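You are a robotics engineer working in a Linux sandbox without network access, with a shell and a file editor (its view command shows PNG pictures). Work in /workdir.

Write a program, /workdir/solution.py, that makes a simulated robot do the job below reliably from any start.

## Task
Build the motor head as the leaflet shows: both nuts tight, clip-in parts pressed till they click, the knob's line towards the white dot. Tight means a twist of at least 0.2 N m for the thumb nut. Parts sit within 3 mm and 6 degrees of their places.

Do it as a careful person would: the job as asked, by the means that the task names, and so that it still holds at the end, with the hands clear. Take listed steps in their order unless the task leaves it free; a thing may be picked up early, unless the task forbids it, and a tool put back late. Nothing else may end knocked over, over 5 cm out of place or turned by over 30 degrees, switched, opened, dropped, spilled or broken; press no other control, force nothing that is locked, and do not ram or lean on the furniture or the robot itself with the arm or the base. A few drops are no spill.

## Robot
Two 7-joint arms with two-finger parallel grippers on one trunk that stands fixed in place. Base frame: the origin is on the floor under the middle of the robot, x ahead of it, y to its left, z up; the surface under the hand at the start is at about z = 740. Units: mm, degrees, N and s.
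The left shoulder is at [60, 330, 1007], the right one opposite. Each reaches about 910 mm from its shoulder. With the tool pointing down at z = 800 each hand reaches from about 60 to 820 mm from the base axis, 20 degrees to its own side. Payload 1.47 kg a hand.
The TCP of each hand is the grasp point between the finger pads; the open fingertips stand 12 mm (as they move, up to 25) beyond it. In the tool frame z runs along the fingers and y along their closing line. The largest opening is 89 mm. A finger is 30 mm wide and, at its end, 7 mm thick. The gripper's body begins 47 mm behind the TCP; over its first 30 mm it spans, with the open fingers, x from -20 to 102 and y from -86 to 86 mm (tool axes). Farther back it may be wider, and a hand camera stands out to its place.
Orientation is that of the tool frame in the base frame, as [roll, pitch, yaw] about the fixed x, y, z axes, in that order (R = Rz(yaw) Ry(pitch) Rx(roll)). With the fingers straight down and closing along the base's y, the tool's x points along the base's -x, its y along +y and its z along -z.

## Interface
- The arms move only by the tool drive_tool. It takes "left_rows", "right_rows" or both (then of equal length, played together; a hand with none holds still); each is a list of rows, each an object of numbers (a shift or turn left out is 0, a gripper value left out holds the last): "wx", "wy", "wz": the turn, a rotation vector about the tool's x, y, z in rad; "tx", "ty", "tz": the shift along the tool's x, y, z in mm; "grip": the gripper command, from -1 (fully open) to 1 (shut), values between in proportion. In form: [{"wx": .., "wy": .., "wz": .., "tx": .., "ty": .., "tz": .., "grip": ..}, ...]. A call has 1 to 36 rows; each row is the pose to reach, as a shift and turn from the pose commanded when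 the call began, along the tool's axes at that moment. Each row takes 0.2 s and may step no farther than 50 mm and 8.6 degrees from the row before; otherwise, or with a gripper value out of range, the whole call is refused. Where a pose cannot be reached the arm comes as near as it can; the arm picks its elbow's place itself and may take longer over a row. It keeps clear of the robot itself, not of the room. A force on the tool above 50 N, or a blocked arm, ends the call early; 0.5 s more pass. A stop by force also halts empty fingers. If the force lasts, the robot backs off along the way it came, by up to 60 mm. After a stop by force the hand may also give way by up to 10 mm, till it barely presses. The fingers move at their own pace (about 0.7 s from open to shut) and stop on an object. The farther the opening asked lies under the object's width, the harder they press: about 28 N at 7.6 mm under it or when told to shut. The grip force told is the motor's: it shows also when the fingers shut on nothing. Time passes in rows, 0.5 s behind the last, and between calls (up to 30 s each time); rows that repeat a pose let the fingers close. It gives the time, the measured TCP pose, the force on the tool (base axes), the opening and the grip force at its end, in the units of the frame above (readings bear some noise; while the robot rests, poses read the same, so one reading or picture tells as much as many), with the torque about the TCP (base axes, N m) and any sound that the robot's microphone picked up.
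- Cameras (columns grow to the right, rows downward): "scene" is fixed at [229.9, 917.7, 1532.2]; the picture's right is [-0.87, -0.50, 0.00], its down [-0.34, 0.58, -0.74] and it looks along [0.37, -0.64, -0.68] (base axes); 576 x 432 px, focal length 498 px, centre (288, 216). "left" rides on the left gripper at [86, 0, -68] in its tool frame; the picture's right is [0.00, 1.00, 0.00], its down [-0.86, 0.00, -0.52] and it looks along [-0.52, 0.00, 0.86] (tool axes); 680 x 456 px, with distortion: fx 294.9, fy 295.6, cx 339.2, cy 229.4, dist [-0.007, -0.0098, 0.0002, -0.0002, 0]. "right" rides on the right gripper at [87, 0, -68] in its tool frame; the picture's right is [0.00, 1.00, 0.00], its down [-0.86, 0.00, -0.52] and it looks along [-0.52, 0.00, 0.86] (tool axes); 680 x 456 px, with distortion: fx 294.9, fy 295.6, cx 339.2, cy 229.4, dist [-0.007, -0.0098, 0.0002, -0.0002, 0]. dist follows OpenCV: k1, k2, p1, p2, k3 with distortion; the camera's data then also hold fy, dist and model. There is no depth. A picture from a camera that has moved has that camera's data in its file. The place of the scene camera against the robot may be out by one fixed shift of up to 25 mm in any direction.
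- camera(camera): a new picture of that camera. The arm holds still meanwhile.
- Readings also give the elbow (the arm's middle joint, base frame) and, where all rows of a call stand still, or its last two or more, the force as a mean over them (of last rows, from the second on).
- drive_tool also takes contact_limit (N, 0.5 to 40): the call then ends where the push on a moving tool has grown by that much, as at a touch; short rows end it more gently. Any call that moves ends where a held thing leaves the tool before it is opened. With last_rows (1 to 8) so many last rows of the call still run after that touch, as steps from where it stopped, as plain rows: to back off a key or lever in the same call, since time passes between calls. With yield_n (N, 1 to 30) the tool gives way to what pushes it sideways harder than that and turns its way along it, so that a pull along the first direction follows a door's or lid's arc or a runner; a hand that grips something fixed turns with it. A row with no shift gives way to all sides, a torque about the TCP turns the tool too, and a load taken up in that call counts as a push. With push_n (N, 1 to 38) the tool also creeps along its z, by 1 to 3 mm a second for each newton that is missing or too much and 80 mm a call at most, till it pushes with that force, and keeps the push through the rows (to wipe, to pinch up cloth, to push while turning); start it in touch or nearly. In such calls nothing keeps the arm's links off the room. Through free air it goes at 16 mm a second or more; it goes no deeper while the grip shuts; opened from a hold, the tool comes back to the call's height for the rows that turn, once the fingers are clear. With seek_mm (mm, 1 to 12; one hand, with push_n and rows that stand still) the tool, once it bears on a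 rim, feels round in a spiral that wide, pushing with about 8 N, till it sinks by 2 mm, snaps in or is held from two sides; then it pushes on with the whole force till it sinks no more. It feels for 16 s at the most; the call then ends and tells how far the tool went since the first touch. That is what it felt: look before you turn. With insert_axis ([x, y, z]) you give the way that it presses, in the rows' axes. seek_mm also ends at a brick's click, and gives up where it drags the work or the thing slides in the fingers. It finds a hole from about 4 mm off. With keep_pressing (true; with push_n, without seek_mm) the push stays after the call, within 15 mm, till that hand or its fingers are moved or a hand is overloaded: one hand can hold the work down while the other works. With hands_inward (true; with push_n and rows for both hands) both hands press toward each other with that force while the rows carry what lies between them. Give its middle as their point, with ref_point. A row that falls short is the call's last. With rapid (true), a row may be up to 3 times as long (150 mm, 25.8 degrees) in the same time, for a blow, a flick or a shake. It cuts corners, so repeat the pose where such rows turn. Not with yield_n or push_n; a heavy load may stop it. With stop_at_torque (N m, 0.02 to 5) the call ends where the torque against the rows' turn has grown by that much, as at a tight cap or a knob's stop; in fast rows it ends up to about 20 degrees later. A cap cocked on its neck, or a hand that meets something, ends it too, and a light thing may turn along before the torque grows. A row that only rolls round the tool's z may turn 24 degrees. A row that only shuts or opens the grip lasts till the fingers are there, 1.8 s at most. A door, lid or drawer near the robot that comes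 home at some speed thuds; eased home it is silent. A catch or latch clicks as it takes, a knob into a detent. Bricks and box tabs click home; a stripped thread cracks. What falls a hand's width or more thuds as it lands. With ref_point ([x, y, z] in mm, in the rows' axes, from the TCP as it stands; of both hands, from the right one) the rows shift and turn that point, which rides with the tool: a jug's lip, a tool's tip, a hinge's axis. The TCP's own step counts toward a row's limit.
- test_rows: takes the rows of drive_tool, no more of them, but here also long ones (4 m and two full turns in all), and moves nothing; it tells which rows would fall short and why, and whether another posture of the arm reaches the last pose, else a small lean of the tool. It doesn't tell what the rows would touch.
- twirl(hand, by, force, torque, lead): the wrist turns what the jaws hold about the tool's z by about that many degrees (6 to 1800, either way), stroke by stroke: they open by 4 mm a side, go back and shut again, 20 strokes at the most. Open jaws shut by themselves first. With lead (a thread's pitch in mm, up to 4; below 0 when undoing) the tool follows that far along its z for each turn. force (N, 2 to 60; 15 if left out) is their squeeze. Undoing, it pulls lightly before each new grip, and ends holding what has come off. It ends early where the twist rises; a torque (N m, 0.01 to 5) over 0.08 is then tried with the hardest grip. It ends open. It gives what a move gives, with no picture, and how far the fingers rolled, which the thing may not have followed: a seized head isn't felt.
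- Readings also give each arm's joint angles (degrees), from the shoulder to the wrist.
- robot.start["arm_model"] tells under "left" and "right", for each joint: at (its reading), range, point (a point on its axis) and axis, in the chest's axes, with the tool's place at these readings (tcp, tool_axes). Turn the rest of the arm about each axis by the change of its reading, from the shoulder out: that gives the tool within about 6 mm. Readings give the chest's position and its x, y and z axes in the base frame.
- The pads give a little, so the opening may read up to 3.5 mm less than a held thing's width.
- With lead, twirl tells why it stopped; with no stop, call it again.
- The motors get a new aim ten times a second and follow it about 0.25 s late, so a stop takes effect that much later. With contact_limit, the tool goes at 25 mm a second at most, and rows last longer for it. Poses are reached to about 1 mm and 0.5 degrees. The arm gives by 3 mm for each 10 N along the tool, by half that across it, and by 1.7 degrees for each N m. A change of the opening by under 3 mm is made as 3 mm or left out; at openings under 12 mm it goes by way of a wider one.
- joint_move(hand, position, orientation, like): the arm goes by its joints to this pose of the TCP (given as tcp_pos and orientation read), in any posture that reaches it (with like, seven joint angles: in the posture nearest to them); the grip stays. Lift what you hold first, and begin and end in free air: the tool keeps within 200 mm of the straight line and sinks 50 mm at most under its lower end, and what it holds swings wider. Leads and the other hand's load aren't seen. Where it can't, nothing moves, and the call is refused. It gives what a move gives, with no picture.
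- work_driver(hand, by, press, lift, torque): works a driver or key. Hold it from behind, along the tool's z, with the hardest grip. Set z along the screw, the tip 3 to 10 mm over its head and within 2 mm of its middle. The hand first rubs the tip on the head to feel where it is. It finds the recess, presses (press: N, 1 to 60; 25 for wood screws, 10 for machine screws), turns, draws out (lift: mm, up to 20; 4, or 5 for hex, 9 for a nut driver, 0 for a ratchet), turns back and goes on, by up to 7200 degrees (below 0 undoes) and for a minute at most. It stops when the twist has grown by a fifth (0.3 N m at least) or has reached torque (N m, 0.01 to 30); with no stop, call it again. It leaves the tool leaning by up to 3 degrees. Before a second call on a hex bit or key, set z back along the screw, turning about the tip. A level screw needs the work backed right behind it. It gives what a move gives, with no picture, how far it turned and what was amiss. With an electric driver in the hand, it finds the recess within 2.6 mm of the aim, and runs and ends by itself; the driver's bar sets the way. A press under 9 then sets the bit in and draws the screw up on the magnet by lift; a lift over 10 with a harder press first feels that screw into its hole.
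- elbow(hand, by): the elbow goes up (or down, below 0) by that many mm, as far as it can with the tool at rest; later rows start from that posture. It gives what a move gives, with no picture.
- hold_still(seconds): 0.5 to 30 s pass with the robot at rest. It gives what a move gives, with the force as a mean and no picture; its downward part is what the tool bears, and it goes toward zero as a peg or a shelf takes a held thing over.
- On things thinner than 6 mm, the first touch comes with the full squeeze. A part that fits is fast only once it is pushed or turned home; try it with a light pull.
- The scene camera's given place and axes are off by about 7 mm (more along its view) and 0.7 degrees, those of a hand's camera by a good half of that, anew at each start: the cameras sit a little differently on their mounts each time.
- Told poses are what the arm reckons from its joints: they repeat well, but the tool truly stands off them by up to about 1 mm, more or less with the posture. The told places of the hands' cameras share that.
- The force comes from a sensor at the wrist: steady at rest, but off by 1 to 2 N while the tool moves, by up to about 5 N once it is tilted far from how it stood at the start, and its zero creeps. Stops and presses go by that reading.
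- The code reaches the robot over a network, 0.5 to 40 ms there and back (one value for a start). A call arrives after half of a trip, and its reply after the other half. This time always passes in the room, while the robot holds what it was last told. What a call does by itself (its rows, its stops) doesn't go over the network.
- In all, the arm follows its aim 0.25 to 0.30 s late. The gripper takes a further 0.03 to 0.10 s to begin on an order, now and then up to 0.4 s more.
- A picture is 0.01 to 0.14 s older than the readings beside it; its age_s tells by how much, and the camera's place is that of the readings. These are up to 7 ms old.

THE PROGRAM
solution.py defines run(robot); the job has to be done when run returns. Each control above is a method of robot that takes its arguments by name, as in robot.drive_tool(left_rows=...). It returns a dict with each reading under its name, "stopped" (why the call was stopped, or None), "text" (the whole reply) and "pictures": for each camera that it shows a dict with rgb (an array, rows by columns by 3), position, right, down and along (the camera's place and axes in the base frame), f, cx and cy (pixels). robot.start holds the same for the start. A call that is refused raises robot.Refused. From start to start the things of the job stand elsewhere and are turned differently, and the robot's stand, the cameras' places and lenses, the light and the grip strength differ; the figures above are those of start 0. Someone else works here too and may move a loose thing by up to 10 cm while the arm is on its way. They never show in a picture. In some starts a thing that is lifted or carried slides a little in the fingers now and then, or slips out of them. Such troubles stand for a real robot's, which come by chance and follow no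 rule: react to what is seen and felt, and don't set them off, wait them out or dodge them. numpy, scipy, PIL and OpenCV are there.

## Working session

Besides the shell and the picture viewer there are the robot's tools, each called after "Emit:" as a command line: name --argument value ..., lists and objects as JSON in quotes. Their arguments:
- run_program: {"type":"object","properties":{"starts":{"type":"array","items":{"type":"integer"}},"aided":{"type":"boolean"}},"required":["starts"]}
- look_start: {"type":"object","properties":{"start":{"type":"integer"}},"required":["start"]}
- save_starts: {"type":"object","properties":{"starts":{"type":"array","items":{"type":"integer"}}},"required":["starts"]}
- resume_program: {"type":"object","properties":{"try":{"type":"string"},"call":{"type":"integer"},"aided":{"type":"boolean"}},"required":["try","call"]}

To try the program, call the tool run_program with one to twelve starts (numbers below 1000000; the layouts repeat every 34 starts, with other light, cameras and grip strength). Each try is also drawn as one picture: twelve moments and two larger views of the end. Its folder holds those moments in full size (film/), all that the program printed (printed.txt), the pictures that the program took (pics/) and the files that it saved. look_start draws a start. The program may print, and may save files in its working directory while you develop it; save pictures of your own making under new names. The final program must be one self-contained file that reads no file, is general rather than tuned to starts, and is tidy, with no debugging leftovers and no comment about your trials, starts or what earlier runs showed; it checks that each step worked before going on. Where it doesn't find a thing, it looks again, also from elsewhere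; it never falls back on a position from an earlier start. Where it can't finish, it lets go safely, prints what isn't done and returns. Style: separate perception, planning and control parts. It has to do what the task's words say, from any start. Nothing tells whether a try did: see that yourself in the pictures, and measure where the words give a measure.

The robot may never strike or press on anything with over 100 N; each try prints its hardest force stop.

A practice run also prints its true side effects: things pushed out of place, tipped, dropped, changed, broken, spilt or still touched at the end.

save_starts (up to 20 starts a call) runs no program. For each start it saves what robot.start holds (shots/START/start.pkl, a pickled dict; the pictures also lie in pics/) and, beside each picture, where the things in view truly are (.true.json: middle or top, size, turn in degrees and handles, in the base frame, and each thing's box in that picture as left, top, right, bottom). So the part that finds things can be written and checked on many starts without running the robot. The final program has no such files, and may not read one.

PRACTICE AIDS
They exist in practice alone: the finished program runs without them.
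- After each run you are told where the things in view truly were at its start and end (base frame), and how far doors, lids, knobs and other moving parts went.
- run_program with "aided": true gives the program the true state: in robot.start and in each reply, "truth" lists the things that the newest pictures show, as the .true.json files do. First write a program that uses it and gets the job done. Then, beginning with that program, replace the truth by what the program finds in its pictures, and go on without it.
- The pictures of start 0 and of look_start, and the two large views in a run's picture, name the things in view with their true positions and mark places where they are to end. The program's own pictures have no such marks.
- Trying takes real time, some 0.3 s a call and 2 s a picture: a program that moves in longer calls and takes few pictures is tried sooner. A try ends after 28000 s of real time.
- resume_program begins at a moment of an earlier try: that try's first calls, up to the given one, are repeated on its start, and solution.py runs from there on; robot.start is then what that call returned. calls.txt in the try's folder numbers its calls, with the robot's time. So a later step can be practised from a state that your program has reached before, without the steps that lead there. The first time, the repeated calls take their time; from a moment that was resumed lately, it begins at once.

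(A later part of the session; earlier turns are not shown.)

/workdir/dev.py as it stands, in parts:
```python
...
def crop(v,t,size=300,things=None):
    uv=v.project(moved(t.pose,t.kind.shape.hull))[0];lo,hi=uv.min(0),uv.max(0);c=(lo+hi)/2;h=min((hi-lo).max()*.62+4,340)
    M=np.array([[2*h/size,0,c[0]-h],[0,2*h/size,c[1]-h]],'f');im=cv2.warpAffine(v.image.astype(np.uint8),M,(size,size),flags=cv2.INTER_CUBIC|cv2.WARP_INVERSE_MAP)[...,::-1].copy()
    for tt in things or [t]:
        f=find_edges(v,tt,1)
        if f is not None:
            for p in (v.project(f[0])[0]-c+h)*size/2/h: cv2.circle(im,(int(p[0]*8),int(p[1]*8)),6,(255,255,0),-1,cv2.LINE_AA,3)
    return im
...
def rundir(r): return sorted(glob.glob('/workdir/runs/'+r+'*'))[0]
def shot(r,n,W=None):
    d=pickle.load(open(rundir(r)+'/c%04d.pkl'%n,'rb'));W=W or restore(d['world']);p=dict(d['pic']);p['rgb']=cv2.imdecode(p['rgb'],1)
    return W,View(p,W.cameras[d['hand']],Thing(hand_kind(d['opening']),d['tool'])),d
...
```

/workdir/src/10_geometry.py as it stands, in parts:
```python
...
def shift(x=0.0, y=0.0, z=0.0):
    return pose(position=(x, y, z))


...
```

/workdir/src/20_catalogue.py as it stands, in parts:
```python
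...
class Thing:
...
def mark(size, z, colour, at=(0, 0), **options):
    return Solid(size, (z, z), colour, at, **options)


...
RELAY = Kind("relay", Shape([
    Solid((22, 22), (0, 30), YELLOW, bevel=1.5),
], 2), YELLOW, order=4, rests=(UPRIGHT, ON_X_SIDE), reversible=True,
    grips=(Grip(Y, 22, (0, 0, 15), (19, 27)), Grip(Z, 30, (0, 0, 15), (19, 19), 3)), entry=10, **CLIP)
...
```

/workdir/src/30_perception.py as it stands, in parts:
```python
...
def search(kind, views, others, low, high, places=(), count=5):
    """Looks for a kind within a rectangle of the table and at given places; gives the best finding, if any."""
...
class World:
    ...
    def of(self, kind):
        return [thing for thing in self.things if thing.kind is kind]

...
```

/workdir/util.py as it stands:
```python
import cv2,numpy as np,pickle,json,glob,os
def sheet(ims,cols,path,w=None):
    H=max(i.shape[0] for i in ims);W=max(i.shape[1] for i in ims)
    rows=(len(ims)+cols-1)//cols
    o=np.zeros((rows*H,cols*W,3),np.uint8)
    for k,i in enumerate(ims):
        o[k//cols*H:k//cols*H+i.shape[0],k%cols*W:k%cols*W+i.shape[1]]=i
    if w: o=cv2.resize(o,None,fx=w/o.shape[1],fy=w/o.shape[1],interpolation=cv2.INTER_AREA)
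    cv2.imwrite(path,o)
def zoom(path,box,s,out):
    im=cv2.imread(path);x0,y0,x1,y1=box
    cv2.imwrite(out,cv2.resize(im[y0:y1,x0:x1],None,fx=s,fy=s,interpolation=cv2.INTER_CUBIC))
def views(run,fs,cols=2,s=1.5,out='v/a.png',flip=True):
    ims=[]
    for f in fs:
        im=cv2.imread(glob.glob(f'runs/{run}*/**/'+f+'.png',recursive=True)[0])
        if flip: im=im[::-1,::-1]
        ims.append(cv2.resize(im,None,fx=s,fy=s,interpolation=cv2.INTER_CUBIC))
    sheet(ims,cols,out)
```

Emit:
run_program --starts '[36,38,39,42,45,50]' --aided true

```text
start 36: the program ran to its end; ended at 2515 s after 1186 calls; force stops 0; side effects: none; picture: runs/023_start36/film.png
truly, at the start (base frame, mm): head deck middle [656.0, 230.0, 818.0], turned -90.0 degrees; motor gasket middle [827.0, -218.0, 745.0], turned 112.0 degrees; built motor middle [718.0, -28.0, 796.0], turned -84.0 degrees; motor mount middle [473.0, 93.0, 747.0], turned -50.0 degrees; exhaust filter middle [598.0, -124.0, 770.0], turned 180.0 degrees; head cover middle [712.0, 591.0, 814.0], turned -83.0 degrees; air filter pad middle [532.0, 467.0, 747.0], turned -159.0 degrees; silencer block middle [592.0, 11.0, 773.0], turned 68.0 degrees; silencer block middle [690.0, -272.0, 773.0], turned -148.0 degrees; cord post middle [521.0, 550.0, 749.0], turned 82.0 degrees; cord post middle [440.0, 501.0, 749.0], turned 47.0 degrees; speed board middle [598.0, -187.0, 748.0], turned 175.0 degrees; round capacitor middle [440.0, 215.0, 751.0], turned 24.0 degrees; square relay middle [678.0, -204.0, 751.0], turned -123.0 degrees; thumb nut middle [433.0, 283.0, 749.0], turned -90.0 degrees; thumb nut middle [455.0, -221.0, 749.0], turned -79.0 degrees
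truly, at the end (base frame, mm): head deck middle [656.0, 230.0, 818.0], turned -90.0 degrees; built motor middle [656.0, 229.0, 814.0], turned -90.0 degrees; head cover middle [657.0, 230.0, 822.0], turned -90.0 degrees; air filter pad middle [657.0, 230.0, 887.0], turned 94.0 degrees; silencer block middle [656.0, 316.0, 781.0], turned 90.0 degrees; cord post middle [656.0, 374.0, 765.0], turned -120.0 degrees; cord post middle [656.0, 86.0, 765.0], turned 105.0 degrees; thumb nut middle [717.0, 291.0, 889.0], turned 82.0 degrees; thumb nut middle [717.0, 169.0, 889.0], turned 64.0 degrees; red rocker middle [597.0, 272.0, 878.0], turned -90.0 degrees; pilot lens middle [579.0, 230.0, 880.0], turned 176.0 degrees; speed knob middle [599.0, 186.0, 889.0], turned -93.0 degrees; air grille middle [657.0, 230.0, 894.0], turned 159.0 degrees; clip-in handle middle [657.0, 230.0, 904.0], turned 90.0 degrees
Setback: the cord post has slid in the fingers.
Setback: the relay hasn't clicked.
Setback: the motor hasn't clicked.
Setback: the motor mount slipped out of the fingers.
Setback: the left arm was stopped: stopped in row 8 (left hand): the held thing left the tool; the commanded pose is now the measured one.
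solution.py:2125: UserWarning: Gimbal lock detected. Setting third angle to zero since it is not possible to uniquely determine all angles.
  self.travel(rungs[-1], joints)
Setback: the handle isn't seated.
Setback: the handle has been moved.
left 0

start 38: the program ran to its end; ended at 2125 s after 984 calls; force stops 1, the hardest at 50 N; side effects: none; picture: runs/023_start38/film.png
truly, at the start (base frame, mm): head deck middle [592.0, 282.0, 818.0], turned -86.0 degrees; motor gasket middle [799.0, -130.0, 745.0], turned 112.0 degrees; built motor middle [700.0, 25.0, 796.0], turned -82.0 degrees; motor mount middle [549.0, -230.0, 747.0], turned -133.0 degrees; exhaust filter middle [521.0, -119.0, 770.0], turned -170.0 degrees; head cover middle [633.0, 714.0, 814.0], turned -176.0 degrees; air filter pad middle [501.0, 496.0, 747.0], turned 2.0 degrees; silencer block middle [489.0, -49.0, 773.0], turned -26.0 degrees; silencer block middle [627.0, -240.0, 773.0], turned -111.0 degrees; cord post middle [648.0, 542.0, 749.0], turned -21.0 degrees; cord post middle [581.0, 520.0, 749.0], turned -30.0 degrees; speed board middle [580.0, -18.0, 748.0], turned -80.0 degrees; round capacitor middle [503.0, 73.0, 751.0], turned 124.0 degrees; square relay middle [419.0, -158.0, 751.0], turned -150.0 degrees; thumb nut middle [418.0, 115.0, 749.0], turned -167.0 degrees; thumb nut middle [624.0, -129.0, 749.0], turned 46.0 degrees
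truly, at the end (base frame, mm): head deck middle [592.0, 282.0, 818.0], turned -86.0 degrees; head cover middle [592.0, 283.0, 822.0], turned -86.0 degrees; cord post middle [602.0, 139.0, 765.0], turned -89.0 degrees; cord post middle [582.0, 426.0, 765.0], turned 19.0 degrees; thumb nut middle [649.0, 347.0, 889.0], turned 30.0 degrees; thumb nut middle [657.0, 225.0, 889.0], turned -158.0 degrees; red rocker middle [530.0, 321.0, 878.0], turned -86.0 degrees; pilot lens middle [514.0, 278.0, 880.0], turned -176.0 degrees; speed knob middle [537.0, 236.0, 889.0], turned -85.0 degrees; air grille middle [592.0, 283.0, 894.0], turned -33.0 degrees; clip-in handle middle [592.0, 283.0, 904.0], turned 94.0 degrees
Setback: the relay hasn't clicked.
Setback: the gasket isn't lying as it seemed to.
Setback: the handle has been moved.
Setback: the handle has been moved.
solution.py:2125: UserWarning: Gimbal lock detected. Setting third angle to zero since it is not possible to uniquely determine all angles.
  self.travel(rungs[-1], joints)
left 0

start 39: the program ran to its end; ended at 1866 s after 1036 calls; force stops 1, the hardest at 50 N; side effects: none; picture: runs/023_start39/film.png
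truly, at the start (base frame, mm): head deck middle [606.0, 180.0, 818.0], turned -90.0 degrees; motor gasket middle [665.0, -221.0, 745.0], turned -72.0 degrees; built motor middle [684.0, -70.0, 796.0], turned -82.0 degrees; motor mount middle [627.0, -334.0, 747.0], turned 92.0 degrees; exhaust filter middle [529.0, -104.0, 770.0], turned 178.0 degrees; head cover middle [705.0, 601.0, 814.0], turned -158.0 degrees; air filter pad middle [624.0, 389.0, 747.0], turned -125.0 degrees; silencer block middle [579.0, -210.0, 773.0], turned -2.0 degrees; silencer block middle [479.0, -182.0, 773.0], turned -89.0 degrees; cord post middle [561.0, 376.0, 749.0], turned -71.0 degrees; cord post middle [425.0, 421.0, 749.0], turned 126.0 degrees; speed board middle [785.0, -244.0, 748.0], turned 73.0 degrees; round capacitor middle [480.0, -33.0, 751.0], turned 33.0 degrees; square relay middle [494.0, -245.0, 751.0], turned -20.0 degrees; thumb nut middle [395.0, 244.0, 749.0], turned 145.0 degrees; thumb nut middle [538.0, -48.0, 749.0], turned 102.0 degrees
truly, at the end (base frame, mm): head deck middle [604.0, 184.0, 818.0], turned -92.0 degrees; motor gasket middle [665.0, -221.0, 745.0], turned -72.0 degrees; built motor middle [684.0, -70.0, 796.0], turned -82.0 degrees; motor mount middle [627.0, -334.0, 747.0], turned 92.0 degrees; exhaust filter middle [529.0, -104.0, 770.0], turned 178.0 degrees; head cover middle [705.0, 601.0, 814.0], turned -158.0 degrees; air filter pad middle [624.0, 389.0, 747.0], turned -125.0 degrees; silencer block middle [579.0, -210.0, 773.0], turned -2.0 degrees; silencer block middle [479.0, -182.0, 773.0], turned -89.0 degrees; cord post middle [610.0, 328.0, 765.0], turned 73.0 degrees; cord post middle [597.0, 40.0, 765.0], turned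 -124.0 degrees; speed board middle [518.0, 188.0, 776.0], turned -92.0 degrees; round capacitor middle [544.0, 249.0, 771.0], turned 105.0 degrees; square relay middle [536.0, 446.0, 755.0], turned 0.0 degrees; thumb nut middle [395.0, 244.0, 749.0], turned 145.0 degrees; thumb nut middle [538.0, -48.0, 749.0], turned 102.0 degrees
Setback: the capacitor hasn't clicked.
Setback: the relay didn't go into its place.
Setback: the relay didn't go into its place.
Setback: the relay didn't go into its place.
Setback: the relay didn't go into its place.
Setback: the relay didn't go into its place.
Setback: the relay didn't go into its place.
Setback: the relay didn't go into its place.
Setback: the relay didn't go into its place.
Setback: the relay didn't go into its place.
left 16

start 42: the program ran to its end; ended at 2181 s after 1193 calls; force stops 0; side effects: none; picture: runs/023_start42/film.png
truly, at the start (base frame, mm): head deck middle [604.0, 176.0, 818.0], turned -90.0 degrees; motor gasket middle [809.0, -272.0, 745.0], turned 158.0 degrees; built motor middle [700.0, -75.0, 796.0], turned -82.0 degrees; motor mount middle [542.0, -50.0, 747.0], turned -153.0 degrees; exhaust filter middle [579.0, -315.0, 770.0], turned -88.0 degrees; head cover middle [648.0, 573.0, 814.0], turned -165.0 degrees; air filter pad middle [428.0, 537.0, 747.0], turned -132.0 degrees; silencer block middle [544.0, -227.0, 773.0], turned 114.0 degrees; silencer block middle [496.0, -300.0, 773.0], turned 72.0 degrees; cord post middle [415.0, 393.0, 749.0], turned 93.0 degrees; cord post middle [460.0, 407.0, 749.0], turned 98.0 degrees; speed board middle [433.0, -195.0, 748.0], turned -174.0 degrees; round capacitor middle [614.0, -197.0, 751.0], turned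 7.0 degrees; square relay middle [489.0, -131.0, 751.0], turned 74.0 degrees; thumb nut middle [598.0, 374.0, 749.0], turned 154.0 degrees; thumb nut middle [549.0, -163.0, 749.0], turned -97.0 degrees
truly, at the end (base frame, mm): head deck middle [601.0, 180.0, 818.0], turned -92.0 degrees; motor gasket middle [809.0, -272.0, 745.0], turned 158.0 degrees; built motor middle [700.0, -75.0, 796.0], turned -82.0 degrees; motor mount middle [542.0, -50.0, 747.0], turned -153.0 degrees; exhaust filter middle [579.0, -315.0, 770.0], turned -88.0 degrees; head cover middle [648.0, 573.0, 814.0], turned -165.0 degrees; air filter pad middle [428.0, 537.0, 747.0], turned -132.0 degrees; silencer block middle [544.0, -227.0, 773.0], turned 114.0 degrees; silencer block middle [496.0, -300.0, 773.0], turned 72.0 degrees; cord post middle [595.0, 36.0, 765.0], turned 118.0 degrees; cord post middle [606.0, 324.0, 765.0], turned -2.0 degrees; speed board middle [515.0, 183.0, 776.0], turned -92.0 degrees; round capacitor middle [541.0, 244.0, 771.0], turned 163.0 degrees; square relay middle [484.0, 425.0, 755.0], turned 180.0 degrees; thumb nut middle [598.0, 374.0, 749.0], turned 154.0 degrees; thumb nut middle [549.0, -163.0, 749.0], turned -97.0 degrees
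Setback: the vent cap has been moved.
Setback: the vent cap has been moved.
Setback: the speed board slipped out of the fingers.
Setback: the speed board didn't go into its place.
Setback: the right hand met something on its way down.
Setback: the right hand met something on its way down.
Setback: the right hand met something on its way down.
Setback: the right hand met something on its way down.
Setback: the right hand met something on its way down.
Setback: the right hand met something on its way down.
Setback: the right hand met something on its way down.
Setback: the capacitor isn't seated.
Setback: the relay didn't go into its place.
Setback: the relay didn't go into its place.
Setback: the relay didn't go into its place.
Setback: the relay didn't go into its place.
Setback: the relay didn't go into its place.
Setback: the relay didn't go into its place.
Setback: the relay didn't go into its place.
Setback: the relay didn't go into its place.
Setback: the relay didn't go into its place.
left 16

start 45: the program ran to its end; ended at 1475 s after 827 calls; force stops 0; side effects: none; picture: runs/023_start45/film.png
truly, at the start (base frame, mm): head deck middle [606.0, 130.0, 818.0], turned -90.0 degrees; motor gasket middle [698.0, -269.0, 745.0], turned -96.0 degrees; built motor middle [700.0, -125.0, 796.0], turned -82.0 degrees; motor mount middle [689.0, -398.0, 747.0], turned 127.0 degrees; exhaust filter middle [817.0, -233.0, 770.0], turned 52.0 degrees; head cover middle [681.0, 542.0, 814.0], turned -11.0 degrees; air filter pad middle [423.0, 282.0, 747.0], turned 58.0 degrees; silencer block middle [563.0, -241.0, 773.0], turned -157.0 degrees; silencer block middle [597.0, -371.0, 773.0], turned -94.0 degrees; cord post middle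 [509.0, 361.0, 749.0], turned 157.0 degrees; cord post middle [735.0, 351.0, 749.0], turned 20.0 degrees; speed board middle [579.0, -119.0, 748.0], turned -159.0 degrees; round capacitor middle [394.0, -165.0, 751.0], turned 26.0 degrees; square relay middle [520.0, -132.0, 755.0], turned -90.0 degrees; thumb nut middle [410.0, 446.0, 749.0], turned 32.0 degrees; thumb nut middle [470.0, -92.0, 749.0], turned 143.0 degrees
truly, at the end (base frame, mm): head deck middle [606.0, 134.0, 818.0], turned -92.0 degrees; motor gasket middle [698.0, -269.0, 745.0], turned -96.0 degrees; built motor middle [700.0, -125.0, 796.0], turned -82.0 degrees; motor mount middle [689.0, -398.0, 747.0], turned 127.0 degrees; exhaust filter middle [817.0, -233.0, 770.0], turned 52.0 degrees; head cover middle [681.0, 542.0, 814.0], turned -11.0 degrees; air filter pad middle [423.0, 282.0, 747.0], turned 58.0 degrees; silencer block middle [563.0, -241.0, 773.0], turned -157.0 degrees; silencer block middle [597.0, -371.0, 773.0], turned -94.0 degrees; cord post middle [610.0, 278.0, 765.0], turned 104.0 degrees; cord post middle [601.0, -10.0, 765.0], turned -152.0 degrees; speed board middle [520.0, 137.0, 776.0], turned -92.0 degrees; round capacitor middle [546.0, 198.0, 772.0], turned 103.0 degrees; square relay middle [499.0, 385.0, 755.0], turned 90.0 degrees; thumb nut middle [470.0, -92.0, 749.0], turned 143.0 degrees; red rocker middle [430.0, 53.0, 760.0], turned -90.0 degrees
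Setback: the cord post has slid in the fingers.
Setback: the relay didn't go into its place.
Setback: the cover has been moved.
Setback: the cover has been moved.
Setback: the relay didn't go into its place.
Setback: the relay didn't go into its place.
Setback: the relay didn't go into its place.
Setback: the relay didn't go into its place.
Setback: the relay didn't go into its place.
Setback: the relay didn't go into its place.
left 16

start 50: the program ran to its end; ended at 842 s after 422 calls; force stops 1, the hardest at 50 N; side effects: none; picture: runs/023_start50/film.png
truly, at the start (base frame, mm): head deck middle [628.0, 185.0, 818.0], turned -93.0 degrees; motor gasket middle [698.0, -253.0, 745.0], turned -97.0 degrees; built motor middle [700.0, -75.0, 796.0], turned -82.0 degrees; motor mount middle [634.0, -368.0, 747.0], turned -7.0 degrees; exhaust filter middle [836.0, -80.0, 770.0], turned -118.0 degrees; head cover middle [635.0, 493.0, 814.0], turned -93.0 degrees; air filter pad middle [417.0, 578.0, 747.0], turned -132.0 degrees; silencer block middle [566.0, -235.0, 773.0], turned -24.0 degrees; silencer block middle [517.0, -165.0, 773.0], turned 125.0 degrees; cord post middle [432.0, 44.0, 749.0], turned -3.0 degrees; cord post middle [593.0, -65.0, 749.0], turned -177.0 degrees; speed board middle [527.0, -75.0, 748.0], turned -21.0 degrees; round capacitor middle [543.0, -15.0, 763.0], turned -93.0 degrees; square relay middle [503.0, -319.0, 751.0], turned -126.0 degrees; thumb nut middle [400.0, 357.0, 749.0], turned 8.0 degrees; thumb nut middle [396.0, -60.0, 749.0], turned 178.0 degrees
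truly, at the end (base frame, mm): head deck middle [627.0, 184.0, 818.0], turned -93.0 degrees; motor gasket middle [698.0, -253.0, 745.0], turned -97.0 degrees; built motor middle [700.0, -75.0, 796.0], turned -82.0 degrees; motor mount middle [634.0, -368.0, 747.0], turned -7.0 degrees; exhaust filter middle [836.0, -80.0, 770.0], turned -118.0 degrees; head cover middle [635.0, 493.0, 814.0], turned -93.0 degrees; air filter pad middle [417.0, 578.0, 747.0], turned -132.0 degrees; silencer block middle [566.0, -235.0, 773.0], turned -24.0 degrees; silencer block middle [517.0, -165.0, 773.0], turned 125.0 degrees; cord post middle [635.0, 328.0, 765.0], turned -122.0 degrees; cord post middle [618.0, 40.0, 765.0], turned 146.0 degrees; speed board middle [541.0, 189.0, 776.0], turned -93.0 degrees; round capacitor middle [569.0, 249.0, 771.0], turned 82.0 degrees; square relay middle [561.0, 126.0, 772.0], turned -94.0 degrees; thumb nut middle [400.0, 357.0, 749.0], turned 8.0 degrees; thumb nut middle [396.0, -60.0, 749.0], turned 178.0 degrees
Setback: the silencer has been moved.
Setback: the left arm was stopped: stopped in row 5 (left hand): the force on the tool passed its limit at 50 N (the readings are from after the stop); the commanded pose is now the measured one.
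Setback: the relay didn't go into its place.
Setback: the relay slipped out of the fingers.
Setback: no way was found to move the relay.
Setback: no way was found to move the relay.
Setback: no way was found to move the relay.
Setback: no way was found to move the relay.
Setback: no way was found to move the relay.
Setback: no way was found to move the relay.
Setback: no way was found to move the relay.
left 16
```

```bash
cd /workdir
cat > lg.sh <<'E'
#!/bin/bash
# lg.sh RUN STEP [grep-pattern]: the log of one step
f=$(ls -d /workdir/runs/$1*|head -1)/log.txt
awk -v s="$2" '/^STEP/{on=($2==s)} on' $f | grep -E "${3:-^ ?[A-Za-z]}" | cut -c1-${W:-170}
E
chmod +x lg.sh; for s in 36 38; do ./lg.sh 023_start$s 4 "TRANSFER|peck|lowered|felt|TRUE|HELD|heard|SETB"; done; ./lg.sh 023_start39 4 "TRANSFER|peck|lowered|felt|TRUE|HELD|heard|SETB|track deck" | head -32
```

```text
TRANSFER relay [ 677.07 -204.95  751.  ] lean 90 right tilt 15>15 w22 to table [ 537.5  -197.01  751.  ]
TRANSFER relay [ 545. -210.  751.] lean 90 right tilt 60>30 w22 to table [525. -55. 740.]
TRANSFER relay [525. -55. 755.] lean 0 left tilt 15>15 w22 to deck
 HELD relay true-model in tool [-0.7  0.1  0.1] tilt 180/0 yaw 90.0/-90.0
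 HELD relay true-model in tool [-1.3  0.2  0.3] tilt 180/0 yaw 90.0/-89.9
 peck relay aim [0. 0.] at [ 0.02 -0.54  9.1 ] gap 0.0
 peck relay aim [0.   1.25] at [0.12 0.16 8.9 ] gap 0.0
 peck relay aim [-1.5  0. ] at [-1.38  0.06 10.2 ] gap 0.0
 peck relay aim [ 1.5  -0.25] at [ 1.52 -0.65  0.3 ] gap 0.0
 lowered relay 0.3
 felt relay -0.02 False
 felt relay -0.22 False
 felt relay -0.12 False
SETBACK the relay hasn't clicked call 376
 felt relay -0.02 False
 felt relay -0.12 False
 felt relay -0.22 False
 TRUE relay [594. 168. 763.] in deck [ 62. -62.   8.] yaw -180.0 tilt 180.0 model off [-0.  -1.3 -0. ]
TRANSFER relay [ 419.38 -157.51  751.  ] lean 90 left tilt 60>30 w22 to deck
 HELD relay true-model in tool [ 0.3 -0.1  0.3] tilt 180/180 yaw -86.0/94.0
 HELD relay true-model in tool [0.6 0.4 0.5] tilt 180/180 yaw -86.0/94.1
 peck relay aim [0. 0.] at [0.13 0.22 0.12] gap 0.0
 lowered relay 0.12
 felt relay -0.02 False
 felt relay 0.18 False
 felt relay 0.28 False
SETBACK the relay hasn't clicked call 299
 felt relay 0.18 False
 felt relay 0.18 False
 felt relay -0.02 False
TRANSFER relay [ 493.73 -245.88  751.  ] lean 90 right tilt 0>0 w30 to table [ 487.5  -287.99  751.  ]
TRANSFER relay [ 480. -275.  751.] lean 90 right tilt 60>30 w22 to deck
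 track deck q3.9 s0.75 d[ 0.23  0.39 -0.  ] r[0.   0.   0.04] i065_deck
 HELD relay true-model in tool [ 0.5 -0.1  0.7] tilt 0/180 yaw -91.0/89.9
 track deck q4.1 s0.67 d[-0.25 -0.99  0.  ] r[0.   0.   0.08] i067_deck
 HELD relay true-model in tool [1.1 0.8 0.7] tilt 0/180 yaw -90.0/90.0
 peck relay aim [0. 0.] at [ 1.29 -0.13  7.96] gap 0.0
 peck relay aim [-1.  0.] at [ 0.79 -0.33  8.26] gap 0.0
 peck relay aim [-0.5   1.25] at [0.39 0.17 8.96] gap 0.0
 peck relay aim [-0.   -1.75] at [-0.21 -1.53  9.76] gap 0.0
 peck relay aim [1.5 1. ] at [ 1.09 -0.03  8.16] gap 0.0
 peck relay aim [-1.75  0.25] at [-1.71 -0.23 10.46] gap 0.0
 peck relay aim [ 1.75 -1.  ] at [ 1.49 -0.63  9.46] gap 0.0
 peck relay aim [0.75 1.75] at [1.29 0.17 7.96] gap 0.0
 peck relay aim [0. 2.] at [1.09 0.17 8.56] gap 0.0
 peck relay aim [-0.75  2.  ] at [0.99 0.57 9.06] gap 0.0
 peck relay aim [2.25 1.5 ] at [2.7  1.57 9.76] gap 0.0
 peck relay aim [-1.25  1.75] at [-0.5   1.57 10.66] gap 0.0
 peck relay aim [ 2.5 -0. ] at [2.99 0.47 8.86] gap 0.0
 peck relay aim [ 1.   -1.75] at [ 1.79 -2.23 10.36] gap 0.0
 peck relay aim [1.  2.5] at [2.29 1.17 8.06] gap 0.0
 peck relay aim [0.5  2.75] at [1.3  2.67 9.76] gap 0.0
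 peck relay aim [-1.25 -1.25] at [-0.11 -1.43 10.76] gap 0.0
 peck relay aim [ 2.75 -0.75] at [ 3.59 -0.04  9.96] gap 0.0
 peck relay aim [-0.25  2.5 ] at [2.   1.77 8.56] gap 0.0
 peck relay aim [-0.5   2.75] at [1.4  1.97 9.36] gap 0.0
 peck relay aim [-2.    1.25] at [-2.81  0.78 10.96] gap 0.0
 peck relay aim [2.  0.5] at [1.79 1.17 9.26] gap 0.0
SETBACK the relay didn't go into its place call 366
 track deck q4.6 s0.79 d[-1.17  0.79  0.  ] r[ 0.    0.   -0.25] i069_deck
TRANSFER relay [515. 435. 751.] lean 90 left tilt 60>30 w22 to deck
 track deck q3.9 s0.75 d[-0.17 -1.    0.  ] r[ 0.    0.   -0.13] i082_deck
```

```bash
cd /workdir && for s in 39 42 45 50; do echo == $s; ./lg.sh 023_start$s 4 "peck|HELD|SETB" | awk '/HELD/{h=$0} /peck/{gsub(/[][]/," "); z=$(NF-2); if(m==""||z<m)m=z} /SETB/{sub(/.*tilt/,"tilt",h); print h, "min", m; m=""}' | head -5; done; W=200 ./lg.sh 023_start50 4 "." | awk '/SETBACK the relay didn/{on=1} on' | head -8
./py - <<'E'
from dev import *
ims=[]
for r,st in (('023_start45',4),('023_start36',4),('023_start39',4)):
    lines=open(rundir(r)+'/log.txt').read().split('STEP 4')[1].split('STEP 5')[0].split('\n')
    ns=[int(re.search(r'#(\d+) camera',l)[1]) for l in lines if ' camera' in l]
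    row=[]
    for n in ns:
        W,v,d=shot(r,n);t=W.of(RELAY)
        if t and np.linalg.norm(t[0].centre-v.eye)<175 and len(row)<6:
            row.append(crop(v,t[0],240,things=[Thing(RELAY,shift(z=5000))]))
    ims.append(np.hstack(row+[np.zeros((240,240,3),np.uint8)]*(6-len(row))))
cv2.imwrite('v/a.png',np.vstack(ims))
E
```

```text
== 39
tilt 0/180 yaw -90.0/90.0 min 7.96
tilt 0/180 yaw -90.0/89.6 min 7.86
tilt 0/180 yaw -90.0/90.0 min 6.9
tilt 0/180 yaw -90.0/89.7 min 7.1
tilt 0/180 yaw -91.0/89.0 min 7.1
== 42
tilt 1/0 yaw -90.0/89.6 min 7.05
tilt 1/0 yaw 90.0/-90.5 min 7.6
tilt 0/0 yaw 89.0/-90.9 min 7.7
tilt 1/0 yaw 89.0/-90.9 min 7.7
tilt 1/0 yaw 89.0/-91.0 min 7.7
== 45
tilt 0/0 yaw 0.0/179.8 min 7.
tilt 0/0 yaw 0.0/179.8 min 
tilt 0/0 yaw 0.0/179.8 min 
tilt 0/0 yaw 0.0/179.8 min 7.5
tilt 0/0 yaw -1.0/179.3 min 7.7
== 50
tilt 1/180 yaw -94.0/86.6 min 8.02
tilt 1/180 yaw -94.0/86.6 min 
tilt 1/180 yaw -94.0/86.6 min 
tilt 1/180 yaw -94.0/86.6 min 
tilt 1/180 yaw -94.0/86.6 min 
SETBACK the relay didn't go into its place call 351
  #353 715s r drive 4r tx=-7.50 ty=-0.07 tz=-12.99  p[558.1 110.2 815.7] F[ 0.7 -1.3  1.2] w22.0  stops so far: 1, the hardest at 50 N
  #354 716s r drive 9r tx=-74.40 ty=-0.67 tz=-128.86  p[557.8 111.  878.4] F[ 0.6 -1.4  1.5] w0.0 STOP stops so far: 1, the hardest at 50 N | stopped in row 4 (right hand): the held thing left the too
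SETBACK the relay slipped out of the fingers call 354
 TRUE relay [561. 126. 772.] in deck [ 61.4 -62.9  17. ] yaw -1.0 tilt 2.0 model off None
  #356 717s r drive 4r tx=-7.52 ty=-0.07 tz=-12.98  p[557.8 110.7 893.3] F[ 1.  -1.5  1.6] w0.0  stops so far: 1, the hardest at 50 N
  #357 719s r drive 5r tx=-28.00 ty=-0.27 tz=-48.90  p[558.5 110.8 950.1] F[ 0.9 -1.4  1.5] w0.0  stops so far: 1, the hardest at 50 N
  #358 721s r joint dq0 p[ 498.3 -308.4 1022.3] F[ 1.4 -0.1  0.5] w0.0  stops so far: 1, the hardest at 50 N
```

View /workdir/v/a.png

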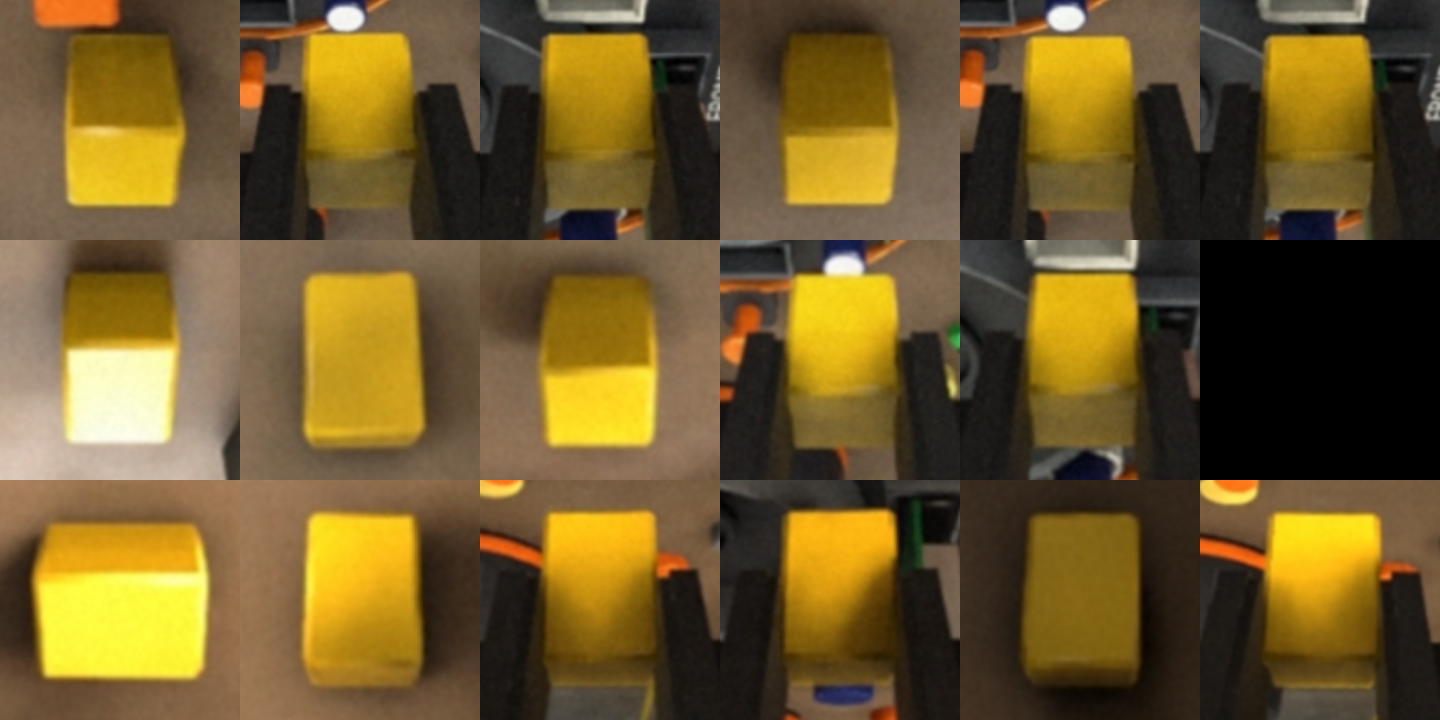

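```bash
cd /workdir
cat > sm.py <<'E'
"""sm.py RUN [steps]: one line per step"""
import sys,re,glob
for d in sorted(glob.glob('/workdir/runs/'+sys.argv[1]+'*')):
    print('==',d[-11:]);want=[int(a) for a in sys.argv[2:]]
    for blk in open(d+'/log.txt').read().split('STEP ')[1:]:
        L=blk.split('\n');n=int(L[0].split()[0])
        if want and n not in want: continue
        o=[]
        for l in L:
            f=lambda s:[float(x) for x in re.findall(r'-?\d+\.?\d*',s)]
            if l.startswith('TRANSFER'): o.append('T'+re.search(r'(left|right) tilt (\S+)',l)[1][0]+re.search(r'tilt (\S+)',l)[1]+('' if 'table' in l else '*'))
            elif l.startswith(' peck'): o.append('%.1f'%f(l.split(' at ')[1])[2])
            elif l.startswith(' lowered'): o.append('low%.1f'%f(l)[-1])
            elif l.startswith(' felt'): o.append('f%.1f'%f(l)[-1])
            elif l.startswith(' lies'): o.append('lies%.1f/%.1f'%tuple(f(l)[-2:]))
            elif l.startswith(' drag'): o.append('DRAG')
            elif l.startswith('SETBACK'): o.append('<'+' '.join(l.split()[2:-2][-6:])[:40]+'>')
            elif l.startswith(' TRUE'): o.append('TRUE'+re.sub(r'\s+',' ',l[l.index('in deck')+7:l.index('model')]))
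            elif l.startswith('Traceback'): o.append('CRASH')
            if 'heard' in l: o.append('('+re.search(r'heard: *([a-z ,]+)',l)[1].strip()+')')
        print(n,L[0].split(' call')[0].split()[-1],' '.join(o)[:420])
E
./py sm.py 023_start36; ./py sm.py 023_start38
```

```text
== 023_start36
0 post Tl50>30* 1.3 low0.9 f1.3 (snap) f-0.2 TRUE [-144. 0. 2.5] yaw -30.0 tilt 0.0 
1 post Tl35>45* <post has slid in the fingers> Tl35>45* 12.3 13.0 12.0 2.3 low2.1 f1.2 (snap) f-0.2 TRUE [144. -0. 2.5] yaw -165.0 tilt 0.0 
2 board Tr0>0 Tl60>30* 1.5 low1.5 f1.2 (snap) f0.1 TRUE [ -0. -86. 8.] yaw 0.0 tilt 0.0 
3 capacitor Tr0>0 Tl30>60* 7.2 low3.1 f4.0 (snap) f-0.3 TRUE [-62. -62. 8.] yaw -165.0 tilt 0.0 
4 relay Tr15>15 Tr60>30 Tl15>15* 9.1 8.9 10.2 0.3 low0.3 f-0.0 f-0.2 f-0.1 <relay hasn't clicked> f-0.0 f-0.1 f-0.2 TRUE [ 62. -62. 8.] yaw -180.0 tilt 180.0 
5 silencer Tl15>15* -0.3 low-0.3 f-0.4 TRUE [-86. 0. 8.] yaw -180.0 tilt 0.0 
6 silencer Tr30>30* -0.1 low-0.1 f0.2 TRUE [85. 1. 8.] yaw 0.0 tilt 0.0 
7 filter Tl0>0* 18.1 10.4 low0.2 f-0.3 TRUE [ 0. 87. 8.] yaw 0.0 tilt 0.0 
8 gasket Tr15>15 Tl0>0* Tl0>0* 0.4 low0.4 lies0.9/0.0 TRUE [-1. -1. 11.] yaw 151.0 tilt 2.0 
9 motor Tl15>15* 0.6 low0.6 f-3.3 f-3.2 f-3.3 <motor hasn't clicked> f-3.2 f-3.3 f-3.2 TRUE [ 1. -1. 17.8] yaw 0.0 tilt 0.0 
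10 mount Tl0>0* <mount slipped out of the fingers> TRUE [ -0. -1. 123.5] yaw 61.0 tilt 3.0  Tl3>15* 7.1 low-0.4 f9.1 <pose is now the measured one> Tl1>15* -2.2 low-2.2 f-2.9 TRUE [ 1. -0. 116.5] yaw 150.0 tilt 0.0 
11 cover Tl15>15* -0.7 low-0.7 lies0.5/0.0 TRUE [0. 1. 8.8] yaw 0.0 tilt 0.0 
12 nut Tl0>0* 5.5 low5.5 f-0.4 TRUE [-61. 61. 140.] yaw 171.0 tilt 0.0 
13 nut Tl0>0* 14.4 15.6 14.4 6.2 low6.2 f-0.3 TRUE [ 61. 61. 140.] yaw 154.0 tilt 0.0 
14 lens Tl0>0 Tr0>90* 9.2 4.1 low1.1 f1.9 (snap) f1.2 TRUE [ -0. -77. 128.8] yaw -94.0 tilt 0.0 
15 rocker Tl0>0* 13.7 14.9 5.5 low5.5 f2.0 (snap) f0.6 TRUE [-42. -59. 125.5] yaw 0.0 tilt 0.0 
16 knob Tl0>0* 9.3 9.7 11.1 9.2 10.3 0.5 low0.5 f0.5 (snap) f-0.8 lies0.4/2.2 TRUE [ 44. -57. 140.1] yaw -3.0 tilt 0.0 
17 pad Tl0>0* 8.5 low8.5 f-0.9 TRUE [ 0. 1. 139.5] yaw -176.0 tilt 0.0 
18 cap Tl0>0* 6.3 low1.9 f0.1 (snap) f-1.2 TRUE [ 0. 1. 146.5] yaw -111.0 tilt 0.0 
19 handle Tr60>30* 2.1 low1.6 f-5.7 <handle isn't seated> Tl10>60 Tl0>0* <handle has been moved> Tl30>60* 1.9 low1.9 f2.3 (snap) f1.2 TRUE [ 0. 1. 132.2] yaw -180.0 tilt 0.0 
== 023_start38
0 post Tl50>30* 11.4 13.2 11.5 12.0 12.9 11.6 11.7 13.7 11.6 12.5 2.1 low2.1 f1.4 (snap) f0.4 TRUE [-144.3 0.1 2.5] yaw 105.0 tilt 0.0 
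1 post Tl15>5 Tl20>60* 1.7 low1.5 f1.6 (snap) f0.3 TRUE [143.3 0. 2.5] yaw -3.0 tilt 0.0 
2 board Tl0>0 Tl60>30* 8.7 9.7 1.7 low1.7 f1.6 (snap) f0.4 TRUE [ -0. -86.2 8. ] yaw 0.0 tilt 0.0 
3 capacitor Tl60>30* 9.1 low4.7 f5.4 (snap) f0.6 TRUE [-62.5 -61.8 9. ] yaw 165.0 tilt 0.0 
4 relay Tl60>30* 0.1 low0.1 f-0.0 f0.2 f0.3 <relay hasn't clicked> f0.2 f0.2 f-0.0
5 silencer Tl15>15* -0.1 low-0.1 f-0.4 TRUE [-87.2 0.1 8. ] yaw 0.0 tilt 0.0 
6 silencer Tr15>15* -0.2 low-0.2 f-0.7 TRUE [85.2 0.1 8. ] yaw -180.0 tilt 0.0 
7 filter Tl0>0* 16.6 16.9 17.6 14.2 low8.9 f9.4 f0.5 TRUE [ 0. 86.2 8. ] yaw 0.0 tilt 1.0 
8 gasket Tr15>15 <isn't lying as it seemed to> Tr15>15 Tl0>0* <handle has been moved> Tl0>0* -1.4 low-1.4 lies0.1/0.0 TRUE [ 0. 0. 11.] yaw -180.0 tilt 2.0 
9 motor Tl15>15* -0.2 low-0.2 f-2.8 TRUE [-0.1 -1. 17.8] yaw -180.0 tilt 0.0 
10 mount Tl15>15* -2.9 low-2.9 f-2.4 TRUE [ 0. 0. 116.5] yaw 105.0 tilt 0.0 
11 cover Tl15>15* -0.3 low-0.3 lies0.8/0.0 TRUE [-1. 0.1 8.8] yaw 0.0 tilt 0.0 
12 nut Tl0>0* 14.9 16.0 6.1 low6.1 f-0.1 TRUE [-60.9 61.4 140. ] yaw 115.0 tilt 0.0 
13 nut Tr0>0 Tl0>0* <handle has been moved> Tl0>0* 14.0 14.6 14.8 6.1 low6.1 f0.2 TRUE [ 61.4 60.9 140. ] yaw -72.0 tilt 0.0 
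14 lens Tr0>90* 3.5 low3.5 f1.8 (snap) f0.5 TRUE [ -1.5 -78.1 128.8] yaw -90.0 tilt 0.0 
15 rocker Tl0>0* 14.0 15.1 15.1 5.3 low5.3 f2.2 (snap) f0.9 TRUE [-43.2 -59.1 125.5] yaw 0.0 tilt 0.0 
16 knob Tl0>0* 0.5 low0.5 f0.7 (snap) f-0.7 lies0.9/3.4 TRUE [ 42.1 -58.1 140.1] yaw 1.0 tilt 0.0 
17 pad Tl0>0* 7.8 low7.8 f-0.5 TRUE [ -1. 0.1 139.5] yaw 120.0 tilt 0.0 
18 cap Tl0>0* 8.4 9.1 8.8 8.4 3.3 low2.1 f0.3 (snap) f-0.9 TRUE [ -1. 0.1 146.5] yaw 53.0 tilt 0.0 
19 handle Tl0>0* 1.4 low1.1 f2.5 (snap) f1.3 TRUE [ -1. 0.1 132.2] yaw -180.0 tilt 0.0 
```

```bash
cd /workdir && for s in 39 42 45 50; do ./py sm.py 023_start$s 0 1 2 3 | cut -c1-330; done; grep -h -B4 -A1 "passed its limit" runs/023_start{38,39,50}/log.txt | grep -v SETB | cut -c1-130; W=150 ./lg.sh 023_start36 10 "." | grep -B7 -A1 "^SETBACK" | cut -c1-150
```

```text
== 023_start39
0 post Tl35>45* 11.6 11.8 12.0 0.9 low0.9 f1.5 (snap) f0.2 TRUE [-144. 0. 2.5] yaw 166.0 tilt 0.0 
1 post Tl35>45* 9.7 0.7 low0.7 f1.4 (snap) f0.2 TRUE [144. -0. 2.5] yaw -32.0 tilt 0.0 
2 board Tr15>15 Tl60>30* 1.8 low1.6 f1.3 (snap) f0.2 TRUE [ -0. -86. 8.] yaw 0.0 tilt 0.0 
3 capacitor Tl15>15 Tl15>75* 0.6 low0.6 f0.1 f0.2 f-0.0 <capacitor hasn't clicked> f0.1 f-0.0 f0.1 TRUE [-62. -62. 8.] yaw -165.0 tilt 180.0 
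== 023_start42
0 post Tl50>30* 11.4 11.9 1.4 low1.3 f1.5 (snap) f-0.0 TRUE [-144. 1. 2.5] yaw 89.0 tilt 0.0 
1 post Tr50>30* <vent cap has been moved> Tr50>30* <vent cap has been moved> Tr50>30* 1.4 low1.2 f1.6 (snap) f0.5 TRUE [144. -1. 2.5] yaw -150.0 tilt 0.0 
2 board Tl30>60 <board slipped out of the fingers> TRUE [ 347. -164. -20.] yaw -100.0 tilt 90.0  Tl30>60 Tl0>0* 8.0 8.6 7.3 9.2 8.2 9.1 8.4 8.0 9.5 8.0 9.5 8.1 9.9 9.8 9.0 9.4 7.0 8.8 8.7 9.5 9.8 8.0 <board didn't go into its place> Tl0>0* 11.4 10.5 10.4 11.4 12.1 11.7 4.0 (snap) low2.0 f0.3 TRUE [ -0. -86. 8.] yaw 0.0 tilt 0.0 
3 capacitor Tr15>15 <met something on its way down> <met something on its way down> <met something on its way down> <met something on its way down> <met something on its way down> <met something on its way down> <met something on its way down> Tr30>60* 10.3 low5.7 f5.6 f5.7 f5.6 <capacitor isn't seated> f5.6 f4.6 (snap) f-0.2 TR
== 023_start45
0 post Tl35>45* <post has slid in the fingers> Tl35>45* 2.1 low2.0 f2.3 (snap) f1.4 TRUE [-144. 0. 2.5] yaw -165.0 tilt 0.0 
1 post Tl20>60* 2.2 low1.9 f2.6 (snap) f1.5 TRUE [144. -0. 2.5] yaw -60.0 tilt 0.0 
2 board Tl15>15 Tl60>30* 8.9 9.7 8.2 1.3 low1.3 f2.4 (snap) f1.2 TRUE [ -0. -86. 8.] yaw 0.0 tilt 0.0 
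3 capacitor Tl15>75* 9.7 low5.6 f6.0 (snap) f2.0 TRUE [-62. -62. 9.] yaw -166.0 tilt 1.0 
== 023_start50
0 post Tl20>60* 10.0 10.7 0.4 low0.4 f1.5 (snap) f0.4 TRUE [-144.2 0.5 2.5] yaw -29.0 tilt 0.0 
1 post Tl10>10 Tl20>60* 0.9 low0.9 f1.5 (snap) f0.2 TRUE [144.3 -1.5 2.5] yaw -121.0 tilt 0.0 
2 board Tr15>15 Tl30>60 Tl0>0* 1.5 low1.5 f1.4 (snap) f0.3 TRUE [ -0.5 -86.1 8. ] yaw 0.0 tilt 0.0 
3 capacitor Tl0>0* <silencer has been moved> Tl0>0* 9.6 low5.7 f6.2 (snap) <pose is now the measured one> f0.9 TRUE [-61.9 -61.3 8. ] yaw 175.0 tilt 2.0 
  #200 421s l drive 22r tz=103.00 contact_limit=6 p[509.8 277.2 841.5] F[0.4 0.2 0.5] w0.0  
  #201 424s l drive 18r tz=20.00 contact_limit=3 p[509.6 277.  829.8] F[0.  0.1 1.3] w0.0 STOP 
 felt speed board 1.58 False
  #202 425s l drive 4r tz=3.50  p[510.6 276.7 829.5] F[-0.8  0.8  6.5] w0.0  
  #203 427s l drive 5r tx=-0.20 ty=-0.18 tz=4.40  p[511.6 276.7 828.7] F[-0.9  0.6  1.8] w0.0 STOP heard: snap | stops so far: 1, 
  #204 428s l drive 2r tx=-0.11 ty=-0.10 tz=-3.01  p[511.8 276.6 831.8] F[0.  0.5 0.3] w0.0  stops so far: 1, the hardest at 50 N
--
  #104 218s l drive 4r tz=3.50  p[605.4  34.3 812.5] F[-0.7  0.9  5.4] w0.0  
  #105 219s l drive 5r tx=0.20 ty=-0.12 tz=4.35  p[605.9  34.2 812.5] F[-3.4  2.3 11.7] w0.0  
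  #106 221s l drive 5r tx=0.55 ty=-0.80 tz=4.70  p[606.2  34.1 812.4] F[-4.6  3.1 16.6] w0.0  
  #107 222s l drive 6r tx=0.75 ty=-1.10 tz=5.75  p[606.9  34.4 812. ] F[-4.4  2.8 24.1] w0.0  
  #108 224s l drive 6r tx=0.67 ty=-1.05 tz=5.00  p[607.5  34.6 811.5] F[-0.2  0.2  0.2] w0.0 STOP heard: snap | stops so far: 1, t
  #109 225s l drive 2r tx=0.84 ty=-1.61 tz=-2.98  p[606.7  35.  814.3] F[-0.3  0.2 -0.1] w0.0  stops so far: 1, the hardest at 50 
--
  #266 567s l drive 6r tx=0.25 ty=0.09 tz=5.65  p[573.6 248.4 823.1] F[-3.3 -0.5 25.3] w0.0  
  #267 569s l drive 5r tx=0.55 ty=0.70 tz=4.65  p[573.7 248.2 822.8] F[-5.2  0.6 33.1] w0.0  
  #268 570s l drive 5r tx=0.55 ty=1.24 tz=3.75  p[573.8 248.2 822.7] F[-6.5  0.4 38. ] w0.0  
  #269 572s l drive 5r tx=0.75 ty=1.50 tz=3.80  p[573.8 248.  822.5] F[-6.4  0.8 43.2] w0.0  
  #270 573s l drive 10r tx=-2.47 ty=-4.23 tz=-32.75  p[571.  249.4 818.9] F[0.3 0.1 0. ] w0.0 STOP heard: snap | stops so far: 1, 
  #272 575s l drive 4r tx=-0.05 ty=-0.08 tz=-15.00  p[570.9 249.1 833.7] F[ 0.1  0.4 -0.3] w0.0  stops so far: 1, the hardest at 5
 track motor q3.2 s0.59 d[-0.35  0.06 -0.  ] r[ 0.    0.   -0.05] i140_motor
 hand motor mount q5.8 s0.66 d[-0.35  0.23 -0.35] r[-0.02 -1.92 -0.  ]; q5.9 s0.71 d[-0.41  0.34 -0.4 ] r[-0.04 -2.19 -0.  ]; i141_hand
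 hold motor mount change 0.45 s0.66 q5.8 dw0.0
 HELD motor mount true-model in tool [-1.4  0.6 -0.4] tilt 0/0 yaw -30.0/15.1
  #640 1289s l drive 2r tx=-0.06 ty=0.35 tz=5.00  p[654.9 228.5 919.3] F[-0.3  0.2  0.3] w40.5  
  #641 1291s l drive 6r tz=14.00 contact_limit=4 p[655.1 228.6 905.2] F[-0.2  0.   0.1] w40.5  
  #642 1294s l drive 21r tz=23.50 contact_limit=4 p[655.2 228.5 887.6] F[ 0.9 -0.7  0.7] w42.0 STOP stopped in row 15 (left hand): the held thing left
SETBACK the motor mount slipped out of the fingers call 642
 TRUE motor mount [655. 230. 871.] in deck [ -0.   -1.  123.5] yaw 61.0 tilt 3.0 model off None
--
 felt motor mount 9.13 False
  #681 1354s l drive 4r tz=3.50  p[657.4 228.1 907.1] F[1.7 0.8 3.3] w31.5  
  #682 1356s l drive 6r tx=0.07 ty=-0.37 tz=5.75  p[657.8 228.5 906.7] F[-2.6  2.  11.2] w31.5  
  #683 1358s l drive 6r tx=-0.73 ty=0.42 tz=5.30  p[657.9 228.4 906.5] F[-4.5  1.8 17.9] w32.4  
  #684 1359s l drive 6r tx=-0.92 ty=0.85 tz=5.45  p[657.5 228.1 905.8] F[-4.7  0.9 24.1] w33.6  
  #685 1361s l drive 4r tx=-0.75 ty=1.01 tz=3.35  p[657.  228.6 905.6] F[-4.2  1.9 26.9] w33.9  
  #686 1362s l drive 8r tx=2.34 ty=-1.91 tz=-25.35  p[656.2 228.  909.6] F[-0.2  0.   0. ] w31.2 STOP stopped in row 8 (left hand): the held thing lef
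SETBACK the left arm was stopped: stopped in row 8 (left hand): the held thing left the tool; the commanded pose is now the measured one call 686
 DIFF motor mount [656. 227. 872.] in deck [  3.   -0.  124.5] yaw -16.0 tilt 17.0 model off [ 0.2  0.7 -5. ]
```

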